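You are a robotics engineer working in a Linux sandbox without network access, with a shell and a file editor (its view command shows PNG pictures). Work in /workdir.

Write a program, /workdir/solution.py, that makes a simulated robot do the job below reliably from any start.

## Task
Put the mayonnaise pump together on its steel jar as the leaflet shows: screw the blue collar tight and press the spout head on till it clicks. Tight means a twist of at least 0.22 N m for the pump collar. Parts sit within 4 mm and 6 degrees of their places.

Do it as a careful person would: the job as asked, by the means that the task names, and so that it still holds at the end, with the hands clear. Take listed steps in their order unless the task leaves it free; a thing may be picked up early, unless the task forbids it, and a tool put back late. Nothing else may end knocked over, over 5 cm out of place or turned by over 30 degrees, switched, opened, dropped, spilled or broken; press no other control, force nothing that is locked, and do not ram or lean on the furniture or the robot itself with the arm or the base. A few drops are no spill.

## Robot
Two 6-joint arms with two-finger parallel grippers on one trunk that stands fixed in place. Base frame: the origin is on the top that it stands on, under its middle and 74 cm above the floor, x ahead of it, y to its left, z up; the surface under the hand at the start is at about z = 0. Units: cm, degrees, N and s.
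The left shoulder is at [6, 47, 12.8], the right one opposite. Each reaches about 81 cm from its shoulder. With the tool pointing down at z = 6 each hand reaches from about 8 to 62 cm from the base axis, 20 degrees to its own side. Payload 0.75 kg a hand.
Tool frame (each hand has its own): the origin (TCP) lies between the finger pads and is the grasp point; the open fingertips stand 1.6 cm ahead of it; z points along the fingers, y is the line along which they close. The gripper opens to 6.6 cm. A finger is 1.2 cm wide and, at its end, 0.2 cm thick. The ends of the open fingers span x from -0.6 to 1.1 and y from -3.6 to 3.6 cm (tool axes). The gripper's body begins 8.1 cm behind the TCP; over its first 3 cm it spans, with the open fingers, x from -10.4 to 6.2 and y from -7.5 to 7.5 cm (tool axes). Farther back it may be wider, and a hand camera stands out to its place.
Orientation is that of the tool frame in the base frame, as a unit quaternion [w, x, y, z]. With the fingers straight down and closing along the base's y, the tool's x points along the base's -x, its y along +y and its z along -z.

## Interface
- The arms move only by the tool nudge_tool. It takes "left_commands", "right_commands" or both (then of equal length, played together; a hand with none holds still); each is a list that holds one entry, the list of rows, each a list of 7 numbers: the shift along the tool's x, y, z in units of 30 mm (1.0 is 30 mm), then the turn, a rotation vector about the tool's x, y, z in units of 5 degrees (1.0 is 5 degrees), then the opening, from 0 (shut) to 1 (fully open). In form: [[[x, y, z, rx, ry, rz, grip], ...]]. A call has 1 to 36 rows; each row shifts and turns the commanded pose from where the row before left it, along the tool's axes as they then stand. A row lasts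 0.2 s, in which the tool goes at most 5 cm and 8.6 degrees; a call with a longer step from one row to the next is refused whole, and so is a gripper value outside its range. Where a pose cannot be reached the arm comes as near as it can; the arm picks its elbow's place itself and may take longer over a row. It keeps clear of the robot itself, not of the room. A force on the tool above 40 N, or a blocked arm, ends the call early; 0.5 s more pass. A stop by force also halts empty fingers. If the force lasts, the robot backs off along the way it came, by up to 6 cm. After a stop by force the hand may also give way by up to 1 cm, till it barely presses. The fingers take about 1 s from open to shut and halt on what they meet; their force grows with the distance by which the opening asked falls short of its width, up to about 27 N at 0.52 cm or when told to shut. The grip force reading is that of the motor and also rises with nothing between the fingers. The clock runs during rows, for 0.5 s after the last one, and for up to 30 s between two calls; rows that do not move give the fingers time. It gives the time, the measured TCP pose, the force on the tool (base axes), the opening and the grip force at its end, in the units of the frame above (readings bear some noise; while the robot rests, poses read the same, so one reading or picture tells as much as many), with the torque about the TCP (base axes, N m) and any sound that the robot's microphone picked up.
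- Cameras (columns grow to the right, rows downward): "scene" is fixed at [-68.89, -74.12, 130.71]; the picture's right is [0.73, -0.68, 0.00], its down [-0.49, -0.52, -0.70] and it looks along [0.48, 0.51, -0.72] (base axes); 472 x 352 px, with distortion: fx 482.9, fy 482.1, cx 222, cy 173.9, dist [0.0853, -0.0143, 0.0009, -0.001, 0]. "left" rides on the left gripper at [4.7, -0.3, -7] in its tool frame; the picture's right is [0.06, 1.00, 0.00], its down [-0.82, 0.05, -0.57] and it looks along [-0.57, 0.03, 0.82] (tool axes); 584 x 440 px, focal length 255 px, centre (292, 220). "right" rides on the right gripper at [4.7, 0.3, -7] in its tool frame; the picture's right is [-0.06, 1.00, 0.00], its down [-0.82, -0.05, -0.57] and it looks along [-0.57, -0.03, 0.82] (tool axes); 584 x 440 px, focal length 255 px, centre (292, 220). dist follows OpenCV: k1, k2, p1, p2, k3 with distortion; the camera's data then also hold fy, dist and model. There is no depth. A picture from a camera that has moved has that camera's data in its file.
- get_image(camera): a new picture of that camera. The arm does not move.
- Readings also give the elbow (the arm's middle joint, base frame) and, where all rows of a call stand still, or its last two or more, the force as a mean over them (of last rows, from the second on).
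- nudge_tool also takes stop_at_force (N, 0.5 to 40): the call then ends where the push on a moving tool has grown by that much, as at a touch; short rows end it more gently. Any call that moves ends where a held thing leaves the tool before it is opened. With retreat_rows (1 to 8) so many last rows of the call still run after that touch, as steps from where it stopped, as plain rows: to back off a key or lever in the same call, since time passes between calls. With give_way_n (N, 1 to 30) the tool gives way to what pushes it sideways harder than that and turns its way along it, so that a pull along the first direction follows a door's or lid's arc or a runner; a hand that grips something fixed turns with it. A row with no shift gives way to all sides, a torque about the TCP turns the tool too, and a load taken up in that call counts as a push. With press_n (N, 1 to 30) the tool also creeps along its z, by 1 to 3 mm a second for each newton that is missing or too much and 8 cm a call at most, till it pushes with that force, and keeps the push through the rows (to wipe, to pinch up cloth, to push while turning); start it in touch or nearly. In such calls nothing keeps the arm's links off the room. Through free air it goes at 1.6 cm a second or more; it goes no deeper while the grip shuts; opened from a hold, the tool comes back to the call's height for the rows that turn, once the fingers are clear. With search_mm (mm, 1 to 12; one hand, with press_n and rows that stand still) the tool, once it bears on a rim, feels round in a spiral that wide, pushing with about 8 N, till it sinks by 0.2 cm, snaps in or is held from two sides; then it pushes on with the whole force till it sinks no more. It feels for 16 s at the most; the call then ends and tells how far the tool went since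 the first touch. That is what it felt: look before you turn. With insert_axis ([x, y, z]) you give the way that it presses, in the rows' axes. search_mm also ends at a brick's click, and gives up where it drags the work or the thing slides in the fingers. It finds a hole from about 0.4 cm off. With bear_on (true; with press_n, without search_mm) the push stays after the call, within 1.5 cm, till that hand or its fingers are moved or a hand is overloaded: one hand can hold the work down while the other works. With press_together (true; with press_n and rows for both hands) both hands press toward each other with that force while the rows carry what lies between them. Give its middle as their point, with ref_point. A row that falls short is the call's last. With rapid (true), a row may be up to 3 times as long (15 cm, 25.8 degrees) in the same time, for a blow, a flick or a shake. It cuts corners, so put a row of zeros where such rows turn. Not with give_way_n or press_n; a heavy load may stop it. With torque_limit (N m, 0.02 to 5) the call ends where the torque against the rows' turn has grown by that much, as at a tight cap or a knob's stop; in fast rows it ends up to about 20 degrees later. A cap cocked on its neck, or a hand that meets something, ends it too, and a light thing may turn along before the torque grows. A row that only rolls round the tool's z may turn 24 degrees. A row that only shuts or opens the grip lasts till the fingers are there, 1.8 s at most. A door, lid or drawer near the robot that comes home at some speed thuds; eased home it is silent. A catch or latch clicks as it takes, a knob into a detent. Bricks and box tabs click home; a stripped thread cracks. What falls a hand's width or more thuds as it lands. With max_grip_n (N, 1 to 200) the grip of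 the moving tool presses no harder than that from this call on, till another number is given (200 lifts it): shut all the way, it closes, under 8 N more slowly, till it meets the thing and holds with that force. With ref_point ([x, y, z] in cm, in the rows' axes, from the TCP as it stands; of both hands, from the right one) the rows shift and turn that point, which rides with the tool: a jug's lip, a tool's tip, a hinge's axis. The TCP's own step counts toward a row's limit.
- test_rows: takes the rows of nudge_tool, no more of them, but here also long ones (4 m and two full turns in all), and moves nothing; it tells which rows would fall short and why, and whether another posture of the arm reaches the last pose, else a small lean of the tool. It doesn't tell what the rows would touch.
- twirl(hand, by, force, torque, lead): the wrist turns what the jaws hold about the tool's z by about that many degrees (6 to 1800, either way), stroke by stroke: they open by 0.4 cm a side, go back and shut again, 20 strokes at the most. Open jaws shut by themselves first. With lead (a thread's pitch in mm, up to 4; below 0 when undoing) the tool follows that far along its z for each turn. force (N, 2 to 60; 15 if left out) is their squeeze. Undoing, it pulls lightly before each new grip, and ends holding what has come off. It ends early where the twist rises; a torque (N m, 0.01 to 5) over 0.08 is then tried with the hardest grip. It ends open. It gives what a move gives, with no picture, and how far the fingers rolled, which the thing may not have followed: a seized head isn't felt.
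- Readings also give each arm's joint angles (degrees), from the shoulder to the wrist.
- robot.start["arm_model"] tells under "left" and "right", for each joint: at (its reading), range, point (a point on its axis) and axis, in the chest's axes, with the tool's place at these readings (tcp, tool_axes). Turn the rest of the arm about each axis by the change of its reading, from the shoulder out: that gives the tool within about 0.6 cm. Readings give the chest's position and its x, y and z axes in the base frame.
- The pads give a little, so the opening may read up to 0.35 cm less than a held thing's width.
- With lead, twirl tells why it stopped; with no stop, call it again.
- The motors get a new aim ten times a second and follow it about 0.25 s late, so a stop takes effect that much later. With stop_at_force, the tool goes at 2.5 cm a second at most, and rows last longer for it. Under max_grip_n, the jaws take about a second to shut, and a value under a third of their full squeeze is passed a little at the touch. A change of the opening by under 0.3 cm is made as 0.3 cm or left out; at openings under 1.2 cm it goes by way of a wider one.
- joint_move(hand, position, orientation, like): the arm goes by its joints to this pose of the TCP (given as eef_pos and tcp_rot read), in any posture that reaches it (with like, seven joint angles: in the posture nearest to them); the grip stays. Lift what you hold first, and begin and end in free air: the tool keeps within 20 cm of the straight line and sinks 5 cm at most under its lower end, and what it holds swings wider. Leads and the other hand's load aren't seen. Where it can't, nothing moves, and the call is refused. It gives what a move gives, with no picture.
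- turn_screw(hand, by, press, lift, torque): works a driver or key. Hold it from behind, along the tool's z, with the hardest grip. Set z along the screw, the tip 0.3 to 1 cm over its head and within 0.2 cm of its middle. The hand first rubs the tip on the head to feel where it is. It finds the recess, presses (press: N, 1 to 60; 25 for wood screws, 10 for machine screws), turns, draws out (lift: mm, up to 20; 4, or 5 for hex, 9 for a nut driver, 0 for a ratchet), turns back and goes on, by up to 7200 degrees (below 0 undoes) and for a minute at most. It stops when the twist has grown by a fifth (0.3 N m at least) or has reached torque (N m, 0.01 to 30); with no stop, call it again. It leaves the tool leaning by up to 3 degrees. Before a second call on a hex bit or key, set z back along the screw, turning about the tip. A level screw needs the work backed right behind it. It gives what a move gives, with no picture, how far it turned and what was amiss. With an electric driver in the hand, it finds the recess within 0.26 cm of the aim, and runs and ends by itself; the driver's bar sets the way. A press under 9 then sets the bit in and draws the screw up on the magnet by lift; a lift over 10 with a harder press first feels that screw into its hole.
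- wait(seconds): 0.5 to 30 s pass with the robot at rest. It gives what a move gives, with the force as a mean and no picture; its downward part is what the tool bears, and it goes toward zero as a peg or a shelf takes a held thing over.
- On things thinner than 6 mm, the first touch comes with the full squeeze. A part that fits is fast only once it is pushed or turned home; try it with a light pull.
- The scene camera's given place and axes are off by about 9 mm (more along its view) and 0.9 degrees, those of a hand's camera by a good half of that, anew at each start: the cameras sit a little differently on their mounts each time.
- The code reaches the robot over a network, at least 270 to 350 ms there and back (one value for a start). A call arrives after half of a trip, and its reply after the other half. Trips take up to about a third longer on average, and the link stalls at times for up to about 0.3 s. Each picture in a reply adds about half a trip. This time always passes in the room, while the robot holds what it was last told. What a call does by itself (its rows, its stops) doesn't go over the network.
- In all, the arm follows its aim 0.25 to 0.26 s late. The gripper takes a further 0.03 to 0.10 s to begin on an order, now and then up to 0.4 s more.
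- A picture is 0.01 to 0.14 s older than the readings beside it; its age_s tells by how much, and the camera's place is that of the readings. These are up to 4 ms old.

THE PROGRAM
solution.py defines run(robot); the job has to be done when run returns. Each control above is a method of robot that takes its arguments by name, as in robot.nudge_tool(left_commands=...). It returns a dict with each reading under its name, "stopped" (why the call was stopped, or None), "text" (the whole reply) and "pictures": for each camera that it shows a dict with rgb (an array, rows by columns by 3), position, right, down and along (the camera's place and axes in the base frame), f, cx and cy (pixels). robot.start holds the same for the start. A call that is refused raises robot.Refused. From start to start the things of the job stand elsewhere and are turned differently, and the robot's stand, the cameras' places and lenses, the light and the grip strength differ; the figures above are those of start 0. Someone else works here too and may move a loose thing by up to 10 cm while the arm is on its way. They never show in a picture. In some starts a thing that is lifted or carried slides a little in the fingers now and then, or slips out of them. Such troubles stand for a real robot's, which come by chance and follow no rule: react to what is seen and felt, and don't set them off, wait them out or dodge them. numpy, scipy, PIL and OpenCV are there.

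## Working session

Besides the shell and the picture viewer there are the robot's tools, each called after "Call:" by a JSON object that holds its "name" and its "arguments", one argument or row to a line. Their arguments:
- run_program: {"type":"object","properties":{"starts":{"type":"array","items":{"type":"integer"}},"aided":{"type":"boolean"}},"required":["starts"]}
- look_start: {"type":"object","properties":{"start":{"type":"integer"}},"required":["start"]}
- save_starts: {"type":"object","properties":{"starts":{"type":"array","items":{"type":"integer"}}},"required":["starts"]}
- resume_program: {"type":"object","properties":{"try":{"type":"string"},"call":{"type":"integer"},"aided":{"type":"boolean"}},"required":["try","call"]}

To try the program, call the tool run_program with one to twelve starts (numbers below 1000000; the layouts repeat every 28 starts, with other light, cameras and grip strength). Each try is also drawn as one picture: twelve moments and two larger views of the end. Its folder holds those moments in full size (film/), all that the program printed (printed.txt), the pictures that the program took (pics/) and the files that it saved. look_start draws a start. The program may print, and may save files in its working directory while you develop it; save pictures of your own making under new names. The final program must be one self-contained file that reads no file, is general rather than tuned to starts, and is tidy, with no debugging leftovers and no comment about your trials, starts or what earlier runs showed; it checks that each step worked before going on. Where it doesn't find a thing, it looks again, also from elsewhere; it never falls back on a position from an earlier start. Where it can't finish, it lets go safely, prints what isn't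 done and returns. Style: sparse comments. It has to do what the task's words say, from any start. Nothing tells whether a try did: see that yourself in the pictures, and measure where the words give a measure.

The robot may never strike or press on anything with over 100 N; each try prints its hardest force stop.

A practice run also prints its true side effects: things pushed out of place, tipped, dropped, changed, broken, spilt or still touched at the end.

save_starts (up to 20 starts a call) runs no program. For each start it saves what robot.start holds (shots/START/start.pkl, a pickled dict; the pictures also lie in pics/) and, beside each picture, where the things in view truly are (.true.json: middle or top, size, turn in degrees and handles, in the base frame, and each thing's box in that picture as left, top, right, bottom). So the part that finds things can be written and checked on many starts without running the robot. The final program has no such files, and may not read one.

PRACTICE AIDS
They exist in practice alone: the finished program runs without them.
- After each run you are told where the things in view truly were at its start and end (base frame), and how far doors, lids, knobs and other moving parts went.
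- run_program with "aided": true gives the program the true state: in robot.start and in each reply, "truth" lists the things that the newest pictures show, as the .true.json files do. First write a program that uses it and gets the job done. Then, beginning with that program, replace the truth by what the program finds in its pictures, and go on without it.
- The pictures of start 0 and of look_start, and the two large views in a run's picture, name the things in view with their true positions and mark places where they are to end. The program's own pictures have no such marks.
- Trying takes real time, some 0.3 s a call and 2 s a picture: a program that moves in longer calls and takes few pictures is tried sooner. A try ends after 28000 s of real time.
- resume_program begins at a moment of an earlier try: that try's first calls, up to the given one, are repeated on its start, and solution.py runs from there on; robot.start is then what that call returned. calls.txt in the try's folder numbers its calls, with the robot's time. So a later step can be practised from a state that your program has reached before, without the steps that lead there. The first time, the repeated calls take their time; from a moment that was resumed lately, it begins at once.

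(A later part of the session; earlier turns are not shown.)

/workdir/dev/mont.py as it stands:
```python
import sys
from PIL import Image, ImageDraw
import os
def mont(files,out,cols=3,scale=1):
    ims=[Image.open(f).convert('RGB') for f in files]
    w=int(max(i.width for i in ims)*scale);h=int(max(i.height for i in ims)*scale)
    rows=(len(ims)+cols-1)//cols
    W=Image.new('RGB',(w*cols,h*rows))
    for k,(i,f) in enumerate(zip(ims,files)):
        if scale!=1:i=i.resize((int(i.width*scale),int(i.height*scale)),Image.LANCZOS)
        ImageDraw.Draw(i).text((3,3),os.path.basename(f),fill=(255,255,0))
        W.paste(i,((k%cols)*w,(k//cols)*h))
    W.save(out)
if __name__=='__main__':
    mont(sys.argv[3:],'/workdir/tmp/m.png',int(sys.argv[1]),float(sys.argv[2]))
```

View /workdir/tmp/m.png

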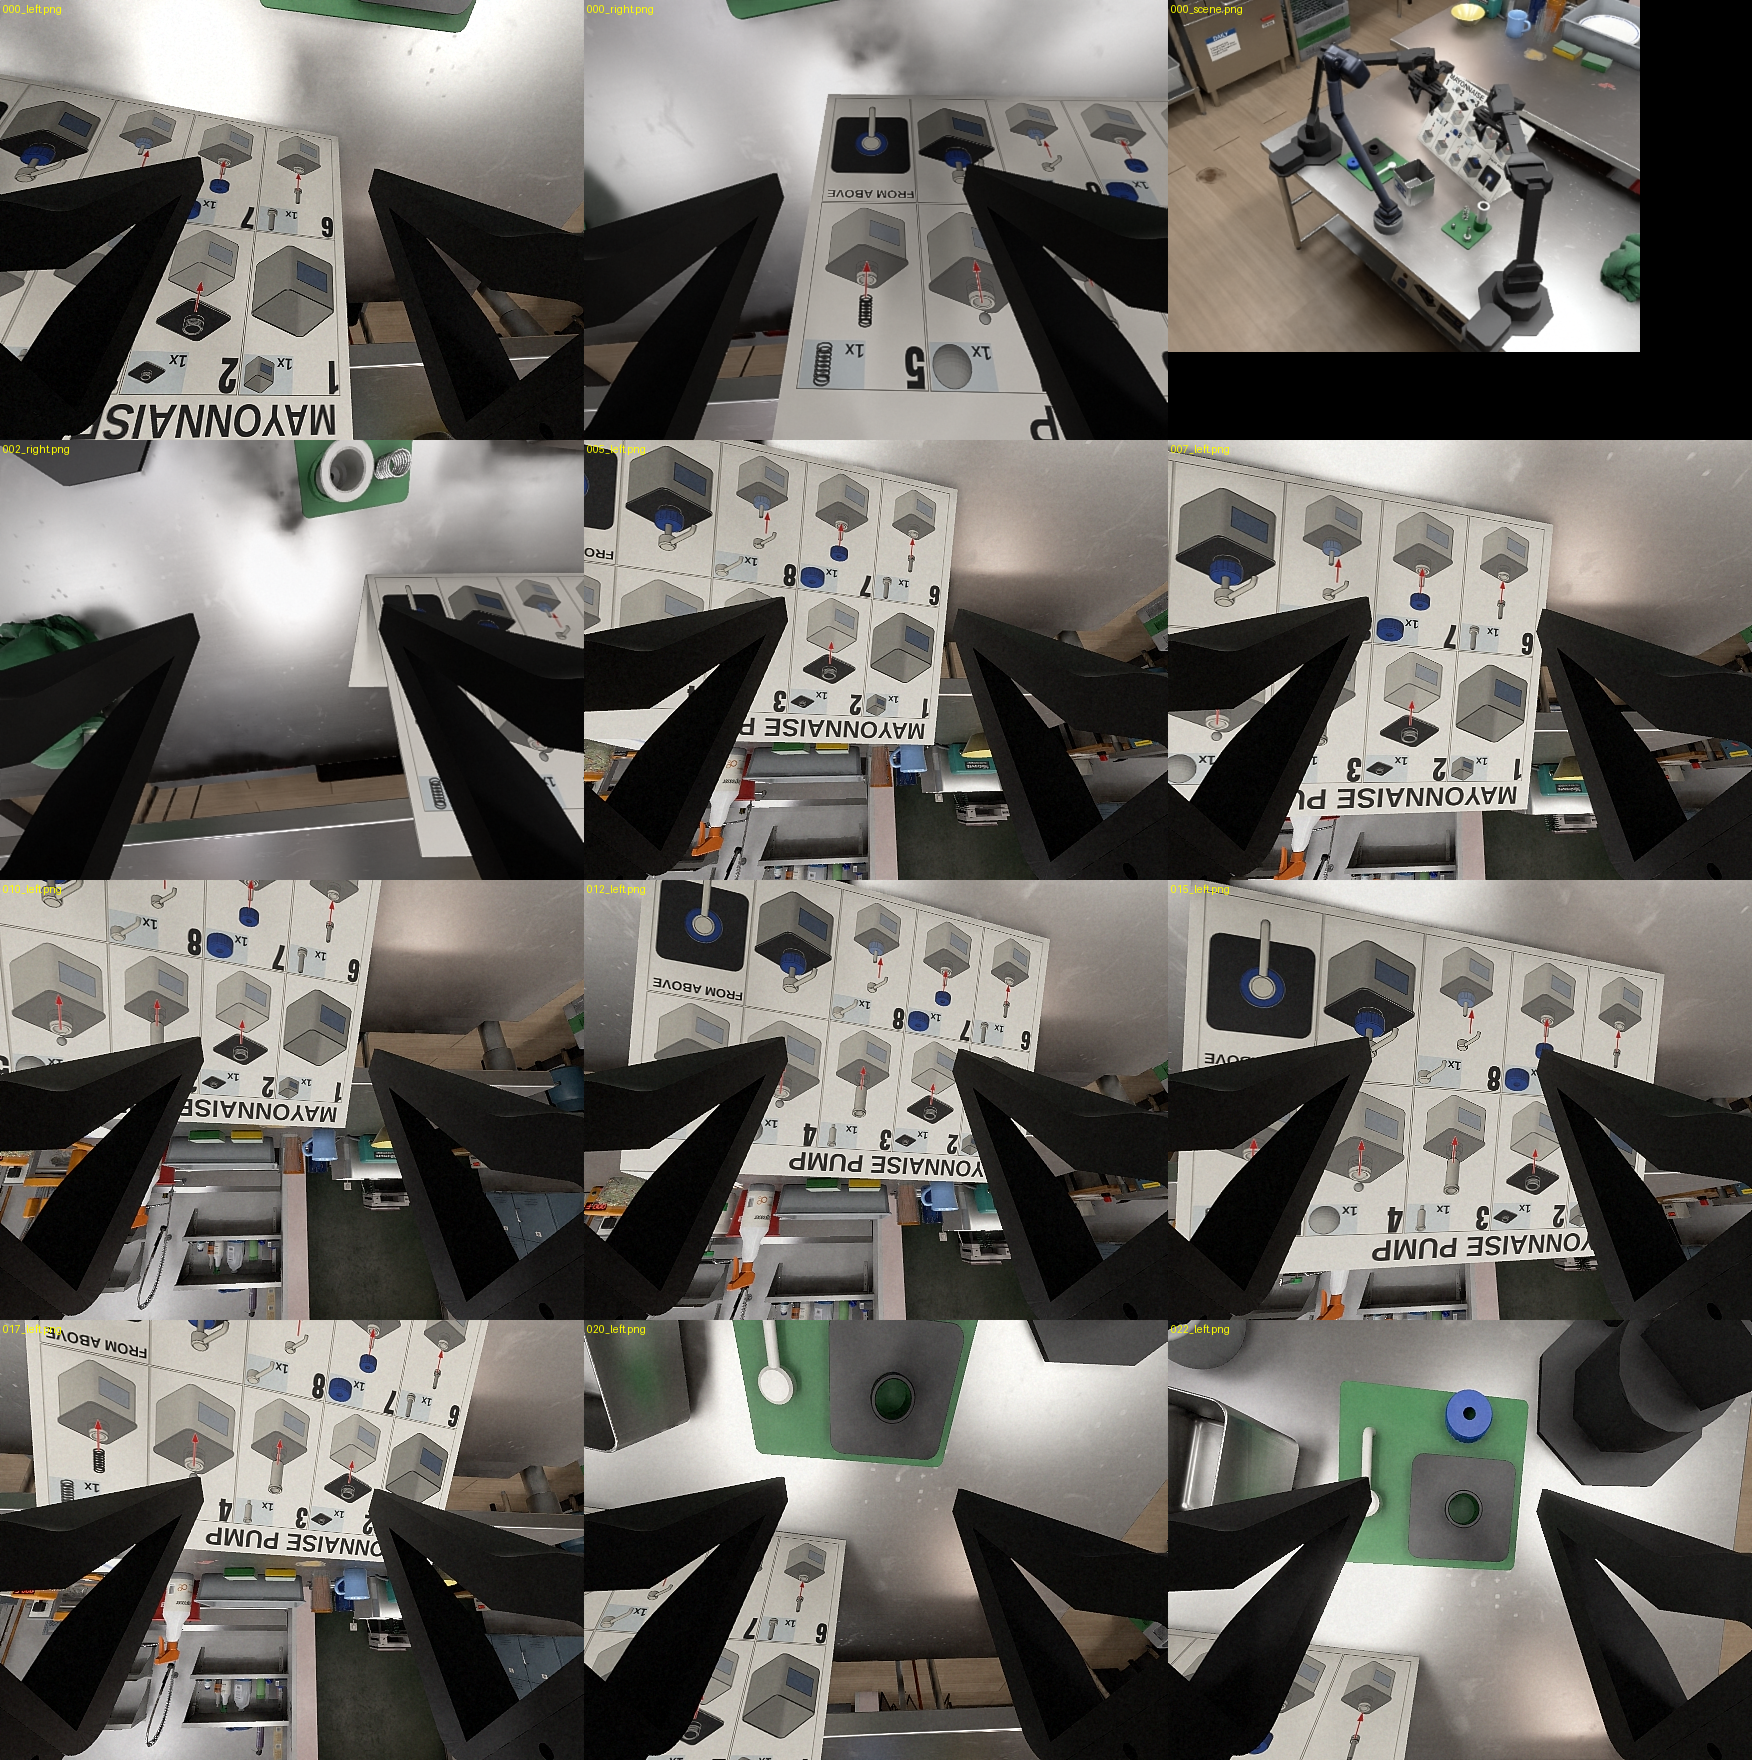

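View /workdir/runs/004_start0/film.png

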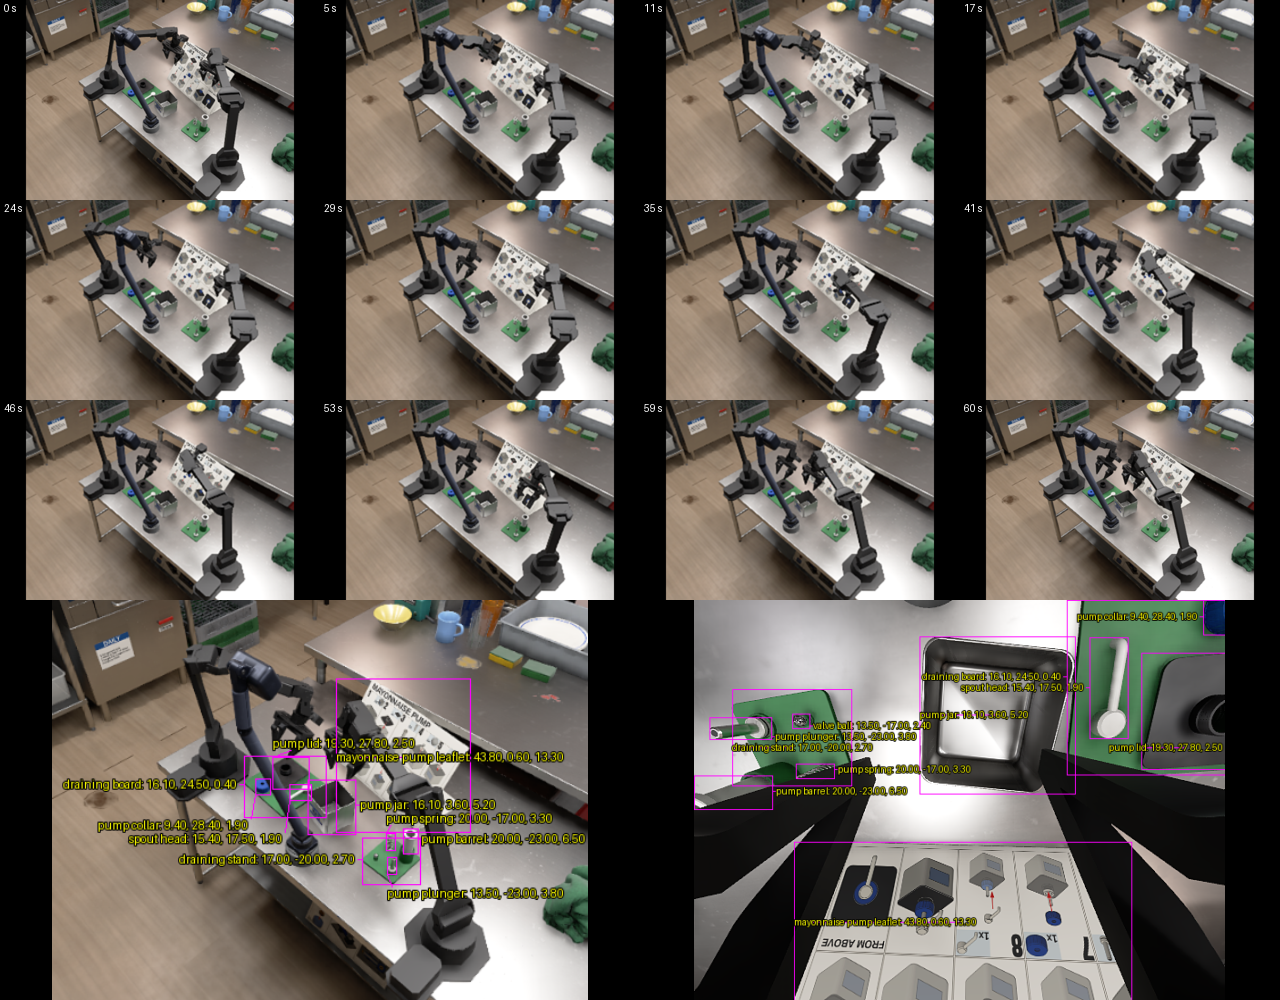

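```bash
cd /workdir/runs/004_start0; python3 /workdir/dev/mont.py 3 1 $(ls pics/*.png | tail -11)
python3 -c "
from PIL import Image
a=Image.open('pics/015_left.png').rotate(180).resize((1168,880),Image.LANCZOS)
a.save('/workdir/tmp/a.png')"
```

```text
(no output)
```

View /workdir/tmp/m.png

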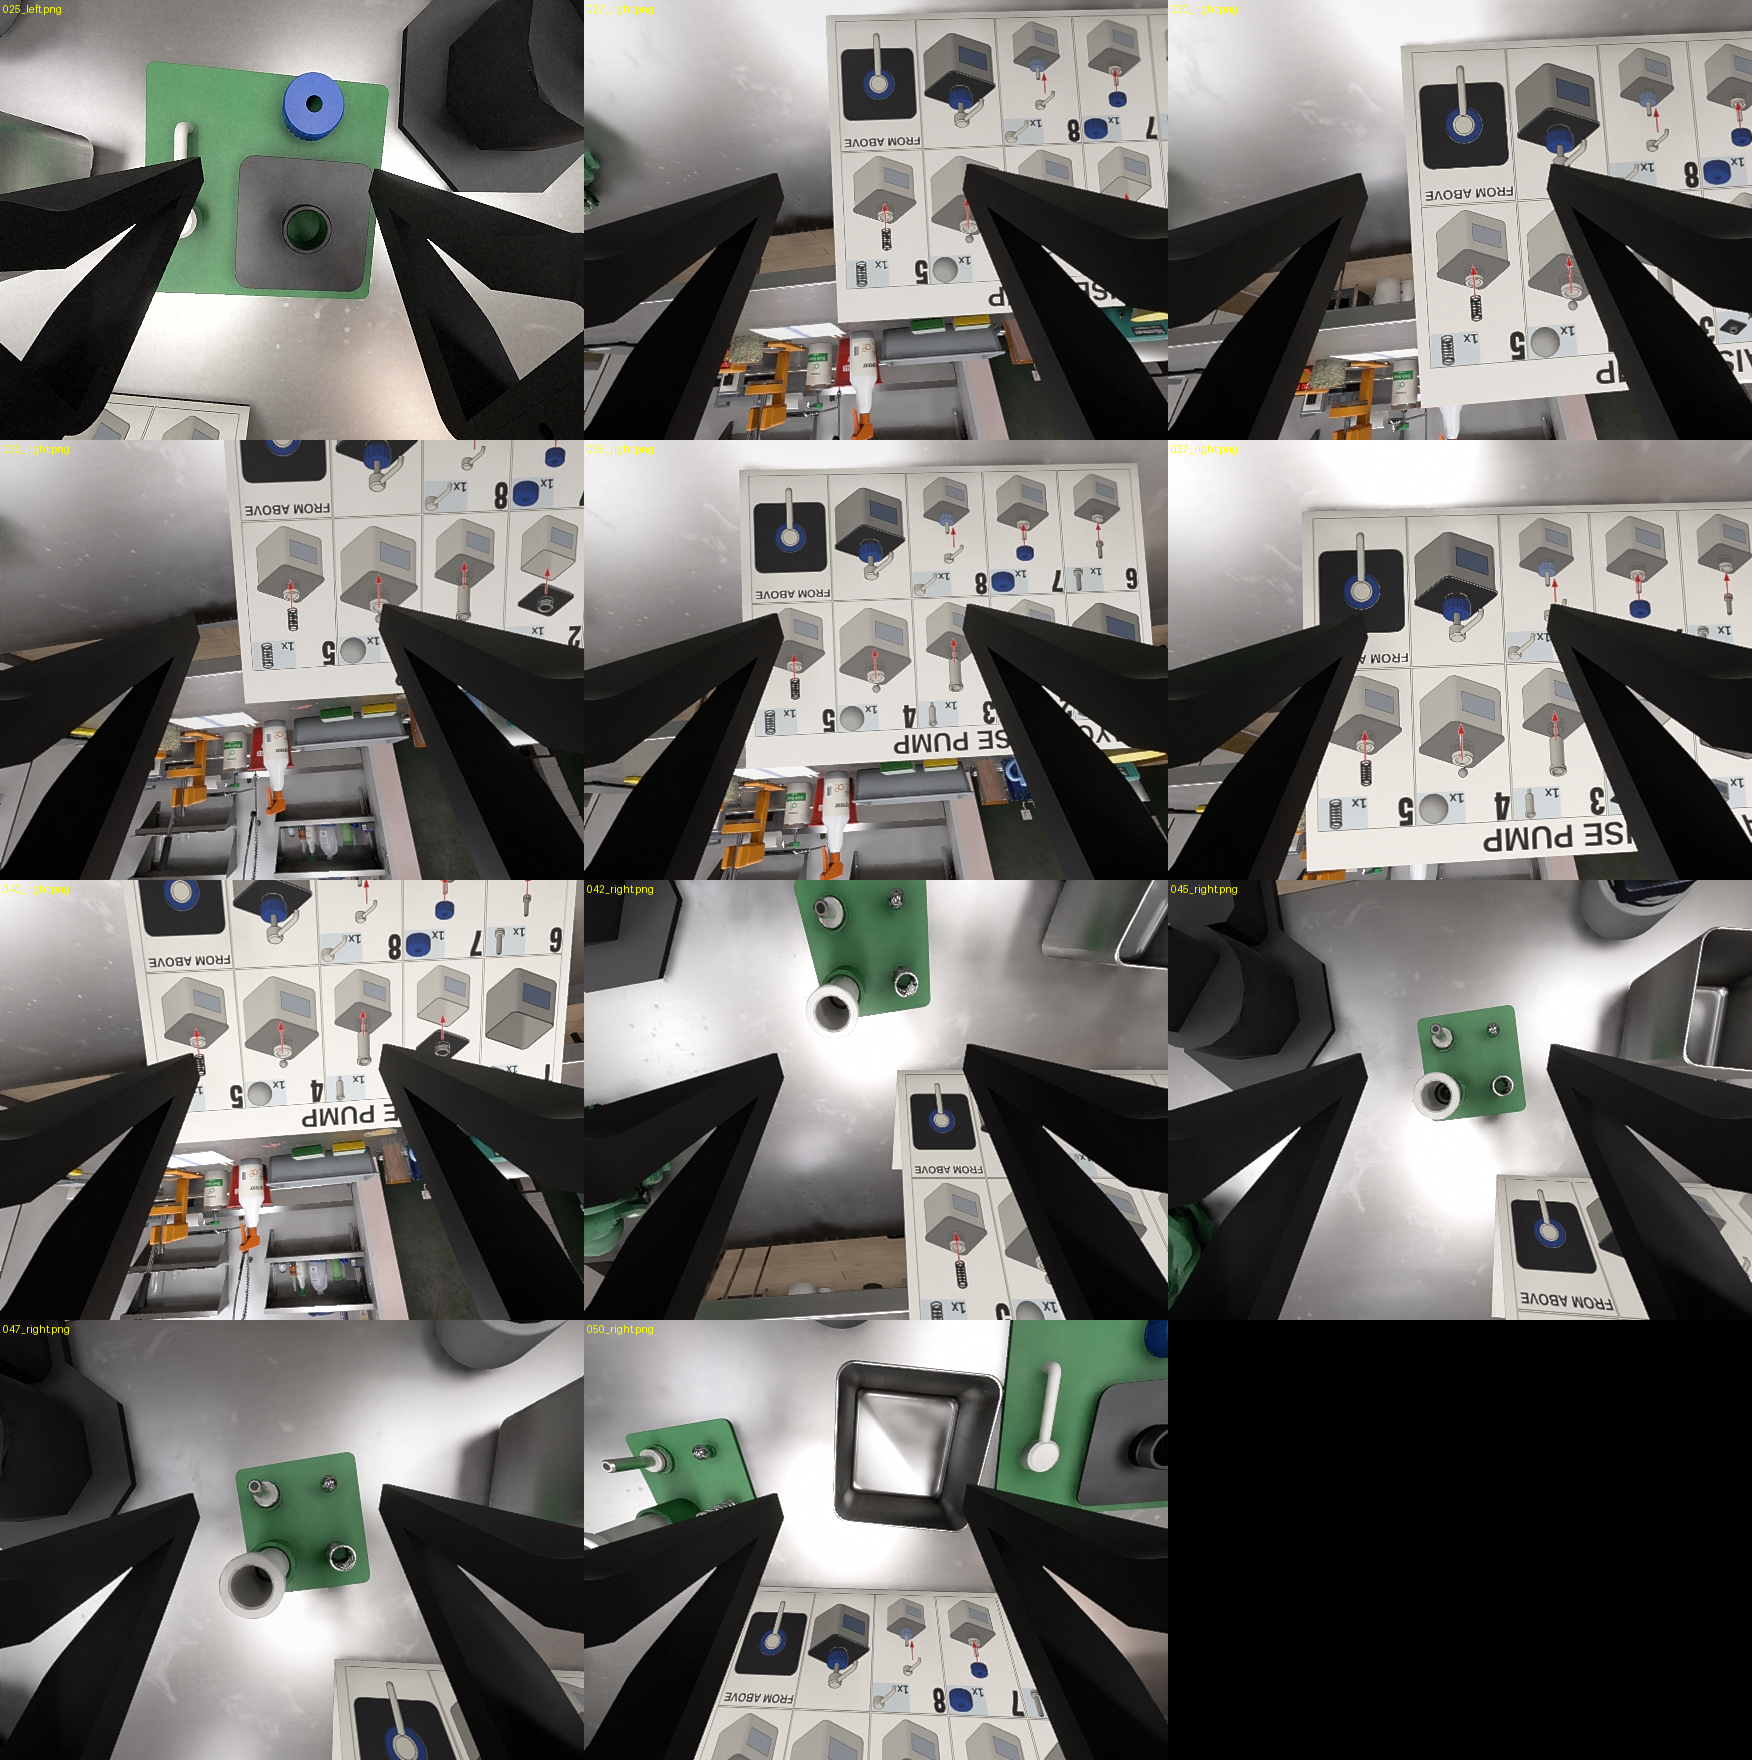

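View /workdir/tmp/a.png

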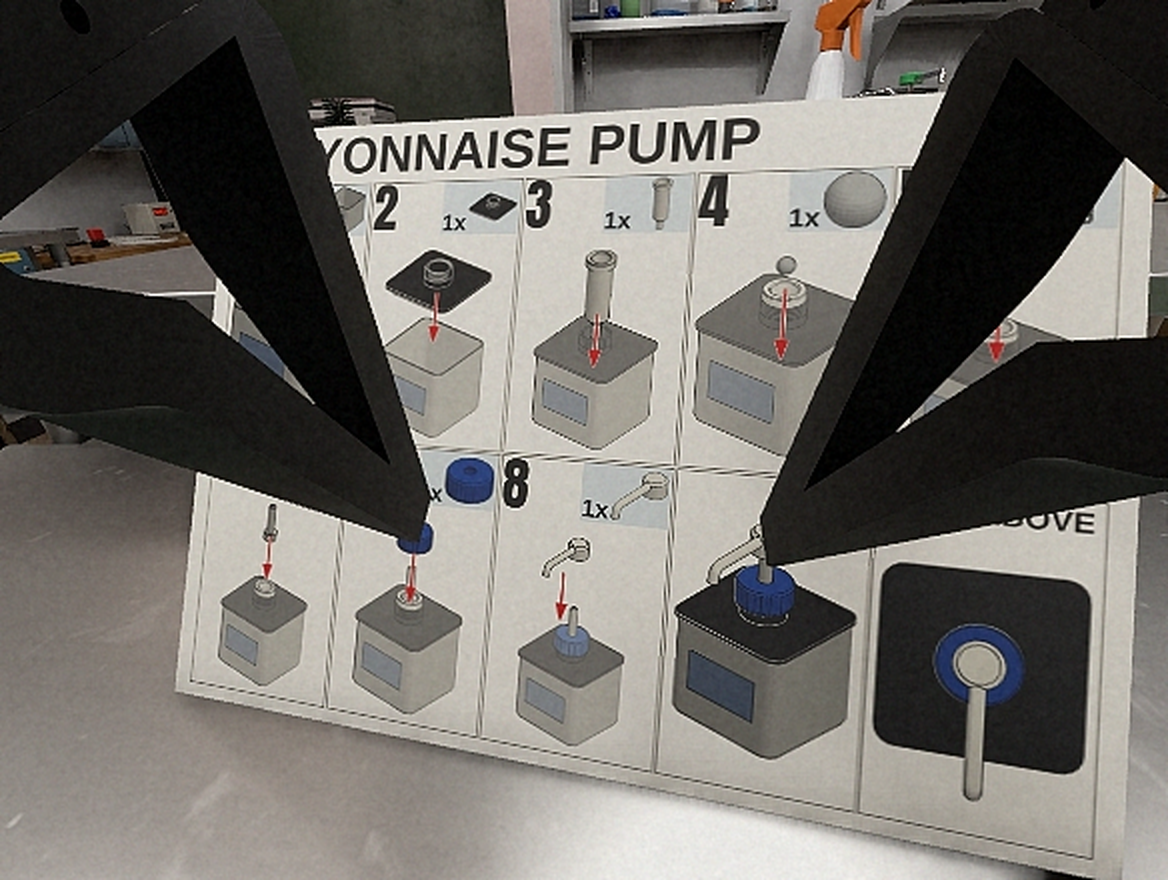

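```bash
cd /workdir; python3 - <<'E'
import pickle,numpy as np
from scipy.spatial.transform import Rotation as Rot
np.set_printoptions(precision=3,suppress=True,linewidth=200)
def quatR(q): return Rot.from_quat([q[1],q[2],q[3],q[0]]).as_matrix()
for s in range(0,28,3):
    d=pickle.load(open(f'shots/{s}/start.pkl','rb'))
    for h in ('left','right'):
        p=d['pictures'][h];R=quatR(d[h+'_tcp_rot']);t=np.array(d[h+'_eef_pos'])
        C=np.array([p['right'],p['down'],p['along']]).T
        m=d['arm_model'][h];P=np.array(m['point'])
        print(s,h,p['f'],p['cx'],p['cy'],p.get('dist'),R.T@(p['position']-t),(R.T@C).T.ravel(), np.linalg.norm(P[3]-P[1]).round(2),np.linalg.norm(P[5]-P[3]).round(2),np.linalg.norm(m['tcp']-P[5]).round(2))
    print(d['pictures']['scene']['f'],d['pictures']['scene']['rgb'].shape,d['chest position'])
E
python3 dev/mont.py 2 2 shots/{4,11,13,3}/pics/000_scene.png
```

```text
0 left 254.7 292.0 220.0 None [ 4.836 -0.446 -7.041] [ 0.061  0.998 -0.001 -0.817  0.049 -0.575 -0.573  0.035  0.818] 30.59 30.0 19.97
0 right 254.7 292.0 220.0 None [ 4.743  0.34  -7.091] [-0.059  0.998 -0.001 -0.817 -0.049 -0.574 -0.573 -0.033  0.819] 30.59 29.99 19.97
482.9 (352, 472, 3) [-0.02, -0.01, 12.79]
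3 left 254.7 292.0 220.0 None [ 4.658 -0.129 -7.038] [ 0.059  0.998 -0.001 -0.816  0.048 -0.576 -0.575  0.035  0.817] 30.59 30.0 19.97
3 right 254.7 292.0 220.0 None [ 4.707  0.265 -7.06 ] [-0.059  0.998 -0.001 -0.816 -0.049 -0.576 -0.575 -0.034  0.818] 30.59 30.0 19.97
479.5 (352, 472, 3) [-0.0, -0.02, 12.82]
6 left 254.7 292.0 220.0 None [ 4.52  -0.275 -7.015] [ 0.06   0.998  0.001 -0.816  0.05  -0.575 -0.574  0.034  0.818] 30.59 30.0 19.98
6 right 254.7 292.0 220.0 None [ 4.728  0.224 -7.069] [-0.061  0.998  0.    -0.817 -0.05  -0.575 -0.574 -0.035  0.818] 30.59 30.0 19.97
435.1 (352, 472, 3) [0.0, 0.01, 12.79]
9 left 254.7 292.0 220.0 None [ 4.867 -0.447 -7.042] [ 0.059  0.998 -0.001 -0.817  0.047 -0.574 -0.573  0.035  0.819] 30.59 30.0 19.98
9 right 254.7 292.0 220.0 None [ 4.752  0.372 -7.048] [-0.062  0.998  0.    -0.817 -0.051 -0.574 -0.573 -0.036  0.819] 30.59 29.99 19.97
411.0 (352, 472, 3) [0.01, -0.01, 12.8]
12 left 254.7 292.0 220.0 None [ 4.533 -0.298 -7.031] [ 0.06   0.998  0.002 -0.816  0.05  -0.576 -0.575  0.033  0.818] 30.59 30.0 19.97
12 right 254.7 292.0 220.0 None [ 4.737  0.207 -7.057] [-0.06   0.998 -0.001 -0.816 -0.05  -0.575 -0.574 -0.034  0.818] 30.59 30.0 19.98
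482.9 (352, 472, 3) [-0.01, 0.0, 12.8]
15 left 254.7 292.0 220.0 None [ 4.484 -0.085 -6.72 ] [ 0.058  0.998  0.001 -0.816  0.048 -0.575 -0.574  0.033  0.818] 30.59 30.0 19.98
15 right 254.7 292.0 220.0 None [ 4.637  0.232 -7.001] [-0.06   0.998  0.001 -0.816 -0.049 -0.576 -0.575 -0.035  0.818] 30.59 30.01 19.98
440.3 (352, 472, 3) [0.01, -0.0, 12.81]
18 left 254.7 292.0 220.0 None [ 4.784 -0.106 -7.025] [ 0.06   0.998 -0.001 -0.817  0.049 -0.575 -0.574  0.035  0.818] 30.59 30.0 19.97
18 right 254.7 292.0 220.0 None [ 4.634  0.288 -7.058] [-0.061  0.998 -0.    -0.817 -0.05  -0.574 -0.573 -0.035  0.819] 30.59 30.0 19.97
482.9 (352, 472, 3) [-0.03, -0.02, 12.82]
21 left 254.7 292.0 220.0 None [ 4.577 -0.239 -7.059] [ 0.058  0.998 -0.002 -0.815  0.047 -0.577 -0.576  0.035  0.817] 30.59 30.0 19.97
21 right 254.7 292.0 220.0 None [ 4.772  0.254 -7.056] [-0.063  0.998 -0.001 -0.816 -0.052 -0.576 -0.575 -0.035  0.817] 30.59 30.0 19.97
482.9 (352, 472, 3) [0.0, 0.0, 12.8]
24 left 254.7 292.0 220.0 None [ 4.881 -0.209 -7.024] [ 0.059  0.998 -0.002 -0.817  0.047 -0.574 -0.573  0.035  0.819] 30.58 30.0 19.97
24 right 254.7 292.0 220.0 None [ 4.683  0.307 -7.068] [-0.062  0.998 -0.001 -0.817 -0.052 -0.574 -0.573 -0.034  0.819] 30.59 30.01 19.98
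482.9 (352, 472, 3) [-0.02, 0.0, 12.79]
27 left 254.7 292.0 220.0 None [ 4.607 -0.422 -6.99 ] [ 0.063  0.998 -0.001 -0.816  0.051 -0.576 -0.575  0.037  0.817] 30.59 30.0 19.97
27 right 254.7 292.0 220.0 None [ 4.67   0.25  -6.809] [-0.058  0.998 -0.001 -0.816 -0.048 -0.576 -0.575 -0.032  0.818] 30.59 30.0 19.97
415.1 (352, 472, 3) [-0.0, 0.0, 12.79]
```

View /workdir/tmp/m.png

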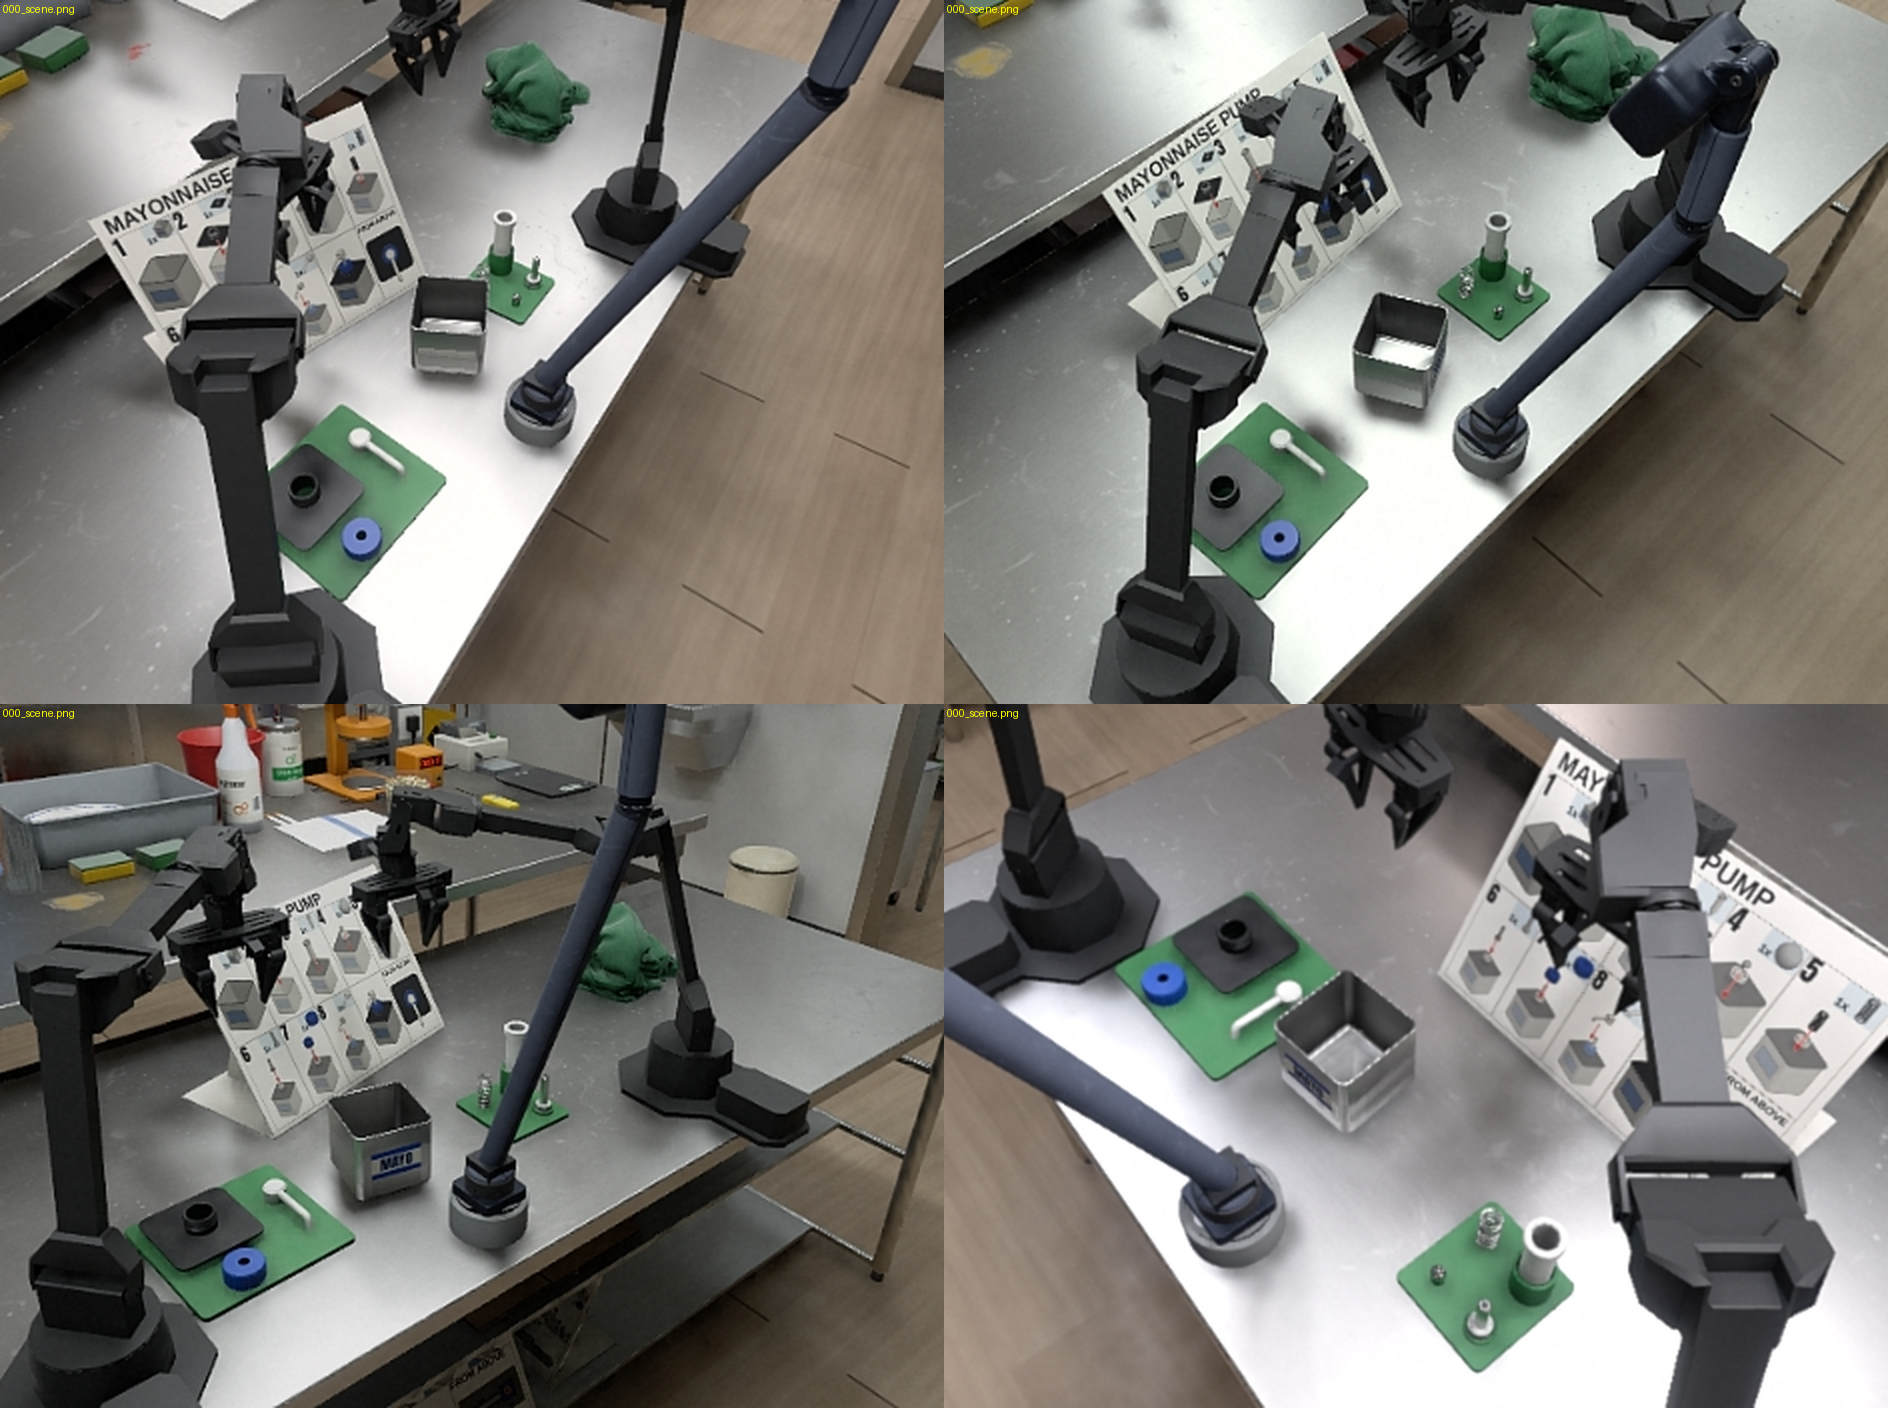

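```bash
cd /workdir; cat > dev/base0.py <<'E'
import numpy as np, pickle, time
from scipy.spatial.transform import Rotation as Rot
np.set_printoptions(precision=2,suppress=True,linewidth=200)
LOG=[]
def quatR(q): return Rot.from_quat([q[1],q[2],q[3],q[0]]).as_matrix()
DOWN=np.diag([-1.,1,-1])
def Rz(a): return Rot.from_euler('z',a,degrees=True).as_matrix()
def Ry(a): return Rot.from_euler('y',a,degrees=True).as_matrix()
def Rx(a): return Rot.from_euler('x',a,degrees=True).as_matrix()
def ori(psi,tau): return Rz(psi)@Ry(-tau)@DOWN
CAM=np.array([4.7,0,-7.])
class Arm:
    def __init__(s,robot,name):
        s.robot=robot;s.name=name
        s.p=np.array(robot.start[name+'_eef_pos']);s.R=quatR(robot.start[name+'_tcp_rot']);s.g=1.
    def rows(s,p,R,g=None,step=2.5,hold=2):
        g=s.g if g is None else g
        p=np.array(p,float)
        rv=Rot.from_matrix(s.R.T@R).as_rotvec()
        n=int(max(1,np.ceil(np.linalg.norm(p-s.p)/step),np.ceil(np.degrees(np.linalg.norm(rv))/7)))
        rows=[];Rk=s.R.copy();dR=Rot.from_rotvec(rv/n).as_matrix()
        for k in range(n):
            rows.append([*(Rk.T@(p-s.p)/n/3),*(np.degrees(rv/n)/5),g]);Rk=Rk@dR
        rows+=[[0,0,0,0,0,0,g]]*hold
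        s.p=p;s.R=R;s.g=g
        return [[float(v) for v in r] for r in rows]
    def go(s,p,R=None,g=None,step=2.5,hold=2,quiet=False,**kw):
        R=s.R if R is None else R
        rows=s.rows(p,R,g,step,hold)
        for i in range(0,len(rows),36):
            r=s.robot.nudge_tool(**{s.name+'_commands':[rows[i:i+36]]},**kw)
        n=s.name
        if not quiet: print(n,'cmd',s.p,'err',r[n+'_eef_pos']-s.p,'rot',Rot.from_matrix(quatR(r[n+'_tcp_rot'])@s.R.T).as_rotvec(degrees=True),r['stopped'],r['clock'],r[n+'_ft_force'],r[n+'_joint angles'],r[n+'_opening'])
        LOG.append(('go',n,s.p,s.R,r));s.last=r
        return r
    def pic(s):
        r=s.robot.get_image(camera=s.name);LOG.append(('pic',s.name,s.p,s.R,r));return r
    def look(s,tgt,dist,psi,tau,up=12,g=None):
        R=ori(psi,tau);a=np.radians(35-up)
        d=R@np.array([-np.sin(a),0,np.cos(a)])
        s.go(np.array(tgt)-dist*d-R@CAM,R,g);return s.pic()
E
cat dev/base0.py - > solution.py <<'E'
def run(robot):
    L=Arm(robot,'left');R=Arm(robot,'right')
    # look at each other
    R.go([22,-6,27],ori(90,55));L.go([22,12,27],ori(0,0));R.pic()
    L.go([22,12,27],ori(-90,0));R.pic()
    L.go([22,12,27],ori(-90,0),g=0.3,hold=5);R.pic();L.pic()
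    L.go([22,12,27],ori(-90,0),g=0,hold=5);R.pic();L.pic()
    L.go([22,12,27],ori(-90,0),g=0.6,hold=5);L.pic()
    L.go([22,25,27],ori(-60,0),g=1,hold=5)
    for g in (0.6,0.3,0,1):
        R.go([22,-12,27],ori(70,0),g=g,hold=5);R.pic()
    # stand
    R.go([17,-22,22],ori(70,0));R.pic()
    R.go([20,-23,15],ori(70,0));R.pic()
    R.go([20,-23,15],ori(0,0));R.pic()
    R.go([20,-23,15],ori(0,-25));R.pic()
    R.go([14,-20,18],ori(0,0));R.pic()
    R.go([13.5,-14,16],ori(0,0));R.pic()
    R.go([12.5,-15,8],ori(0,0));R.pic()
    R.go([13.5,-14,20],ori(0,0))
    R.go([22,-24,22],ori(140,30));R.pic()
    R.go([24,-27,12],ori(140,45));R.pic()
    R.go([24,-27,22],ori(140,30))
    R.go([12,-22,20],ori(60,30));R.pic()
    R.go([10,-26,10],ori(50,40));R.pic()
    R.go([12,-22,24],ori(60,0))
    R.go([24,-25,26],ori(60,0))
    # board
    L.go([19.3,27.8,12],ori(0,0));L.pic()
    L.go([19.3,27.8,7],ori(0,0));L.pic()
    L.go([15,24,8],ori(0,-25));L.pic()
    L.go([15,24,10],ori(-70,0));L.pic()
    L.go([19.3,28,7],ori(-70,30));L.pic()
    L.go([14,20,8],ori(-90,30));L.pic()
    L.go([11,28,7],ori(-110,30));L.pic()
    L.go([18.5,17.5,7],ori(-90,0));L.pic()
    L.go([18.5,20,18],ori(-90,0));L.pic()
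    L.go([16,3.6,18],ori(-90,0));L.pic()
    L.go([16,3.6,18],ori(-90,30));L.pic()
    L.go([16,3.6,15],ori(-14,0));L.pic()
    L.go([16,6,18],ori(-14,-25));L.pic()
    # small steps
    L.go([16,3.6,16],ori(-70,0))
    for ax in range(3):
        for d in [0.1]*8+[-0.1]*16+[0.1]*8:
            p=L.p.copy();p[ax]+=d;L.go(p,hold=2)
    pickle.dump(LOG,open('log.pkl','wb'))
E
```

```text
(no output)
```

Call:
{"name": "run_program", "arguments": {
  "starts": [0],
  "aided": true
}}

```text
start 0: the program ran to its end; ended at 274 s after 171 calls; force stops 0; side effects: none; picture: runs/005_start0/film.png
truly, at the start (base frame, cm): pump jar middle [16.1, 3.6, 5.2], turned -104.0 degrees; pump lid middle [19.3, 27.8, 2.5], turned -93.0 degrees; pump barrel middle [20.0, -23.0, 6.5], turned -90.0 degrees; pump spring middle [20.0, -17.0, 3.3], turned -90.0 degrees; pump plunger middle [13.5, -23.0, 3.8], turned -90.0 degrees; pump collar middle [9.4, 28.4, 1.9], turned -93.0 degrees; spout head middle [15.4, 17.5, 1.9], turned -93.0 degrees; mayonnaise pump leaflet middle [43.8, 0.6, 13.3], turned -99.0 degrees; draining stand middle [17.0, -20.0, 2.7], turned -90.0 degrees; draining board middle [16.1, 24.5, 0.4], turned -93.0 degrees
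truly, at the end (base frame, cm): pump jar middle [23.1, -1.2, 5.2], turned -104.0 degrees; pump lid middle [19.3, 27.8, 2.5], turned -93.0 degrees; pump barrel middle [20.0, -23.0, 6.5], turned -90.0 degrees; valve ball middle [13.5, -17.0, 2.4], turned -90.0 degrees; pump spring middle [20.0, -17.0, 3.3], turned -90.0 degrees; pump plunger middle [13.5, -23.0, 3.8], turned -90.0 degrees; pump collar middle [9.4, 28.4, 1.9], turned -93.0 degrees; spout head middle [15.4, 17.5, 1.9], turned -93.0 degrees; draining board middle [16.1, 24.5, 0.4], turned -93.0 degrees; draining stand middle [17.0, -20.0, 2.7], turned -90.0 degrees; mayonnaise pump leaflet middle [43.8, 0.6, 13.3], turned -99.0 degrees
 ] err [ 0.07 -0.02 -0.27] rot [ 0.34 -0.52 -0.05] None 249.1 [2.8, -10.1, 2.9] [77.2, 18.0, 0.0, 79.3, -0.6, 83.1, 7.2] 6.59
left cmd [16.   3.6 15.9] err [ 0.1  -0.1  -0.25] rot [ 0.18 -0.54  0.04] None 250.6 [2.3, -7.4, 3.7] [77.2, 18.0, 0.0, 79.5, -0.6, 82.7, 7.2] 6.59
left cmd [16.   3.6 15.8] err [ 0.1  -0.08 -0.16] rot [ 0.34 -0.52  0.04] None 252.2 [1.9, -7.5, 2.1] [77.2, 18.0, 0.0, 79.5, -0.6, 82.7, 7.2] 6.59
left cmd [16.   3.6 15.7] err [ 0.11 -0.12 -0.08] rot [ 0.11 -0.64  0.04] None 253.7 [1.7, -6.6, 3.4] [77.2, 18.0, 0.0, 79.6, -0.6, 82.5, 7.2] 6.59
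left cmd [16.   3.6 15.6] err [ 0.09 -0.07 -0.07] rot [ 0.18 -0.54  0.04] None 255.2 [2.0, -8.7, 2.8] [77.2, 18.0, 0.0, 79.7, -0.6, 82.4, 7.2] 6.59
left cmd [16.   3.6 15.5] err [ 0.1  -0.04 -0.12] rot [ 0.11 -0.64  0.04] None 256.7 [1.1, -7.2, 2.9] [77.2, 18.0, 0.0, 80.0, -0.6, 82.1, 7.2] 6.59
left cmd [16.   3.6 15.4] err [ 0.1  -0.02 -0.18] rot [ 0.18 -0.54  0.04] None 258.3 [2.1, -8.2, 3.7] [77.2, 18.0, 0.0, 80.3, -0.6, 81.9, 7.2] 6.59
left cmd [16.   3.6 15.3] err [ 0.09  0.   -0.1 ] rot [ 0.18 -0.54  0.04] None 259.8 [0.9, -6.8, 3.1] [77.2, 17.9, 0.0, 80.4, -0.6, 81.8, 7.2] 6.59
left cmd [16.   3.6 15.2] err [ 0.07  0.   -0.06] rot [ 0.18 -0.54  0.04] None 261.3 [2.0, -8.3, 3.6] [77.2, 17.9, 0.0, 80.5, -0.6, 81.7, 7.2] 6.59
left cmd [16.   3.6 15.3] err [ 0.07  0.02 -0.18] rot [ 0.18 -0.54  0.04] None 262.9 [2.4, -7.0, 4.2] [77.2, 17.9, 0.0, 80.5, -0.6, 81.7, 7.2] 6.59
left cmd [16.   3.6 15.4] err [ 0.06  0.04 -0.3 ] rot [ 0.34 -0.52  0.04] None 264.4 [0.6, -4.1, 2.0] [77.2, 17.9, 0.0, 80.6, -0.6, 81.7, 7.2] 6.59
left cmd [16.   3.6 15.5] err [ 0.07  0.12 -0.39] rot [ 0.43 -0.58 -0.05] None 265.9 [-0.3, 1.0, -1.1] [77.2, 17.9, 0.0, 80.6, -0.6, 81.9, 7.2] 6.59
left cmd [16.   3.6 15.6] err [ 0.02  0.16 -0.48] rot [ 0.66 -0.46 -0.05] None 267.4 [-0.8, 2.9, -2.1] [77.2, 17.9, 0.0, 80.5, -0.6, 82.1, 7.2] 6.59
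left cmd [16.   3.6 15.7] err [ 0.02  0.15 -0.56] rot [ 0.59 -0.55 -0.05] None 268.9 [-0.5, 2.7, -1.7] [77.2, 17.9, 0.0, 80.5, -0.6, 82.1, 7.2] 6.59
left cmd [16.   3.6 15.8] err [ 0.01  0.2  -0.64] rot [ 0.82 -0.43 -0.05] None 270.4 [-0.5, 1.4, -2.8] [77.2, 17.9, 0.0, 80.5, -0.6, 82.3, 7.2] 6.59
left cmd [16.   3.6 15.9] err [ 0.    0.28 -0.7 ] rot [ 0.98 -0.4  -0.05] None 271.9 [-0.6, 3.5, -4.3] [77.2, 17.9, 0.0, 80.4, -0.6, 82.6, 7.2] 6.59
left cmd [16.   3.6 16. ] err [-0.01  0.32 -0.73] rot [ 1.14 -0.38 -0.05] None 273.4 [-1.6, 6.1, -5.3] [77.2, 17.9, 0.0, 80.3, -0.6, 82.8, 7.2] 6.59
```

```bash
cd /workdir/runs/005*; python3 /workdir/dev/mont.py 3 1 $(ls pics/*.png | tail -n +4 | head -9)
```

```text
(no output)
```

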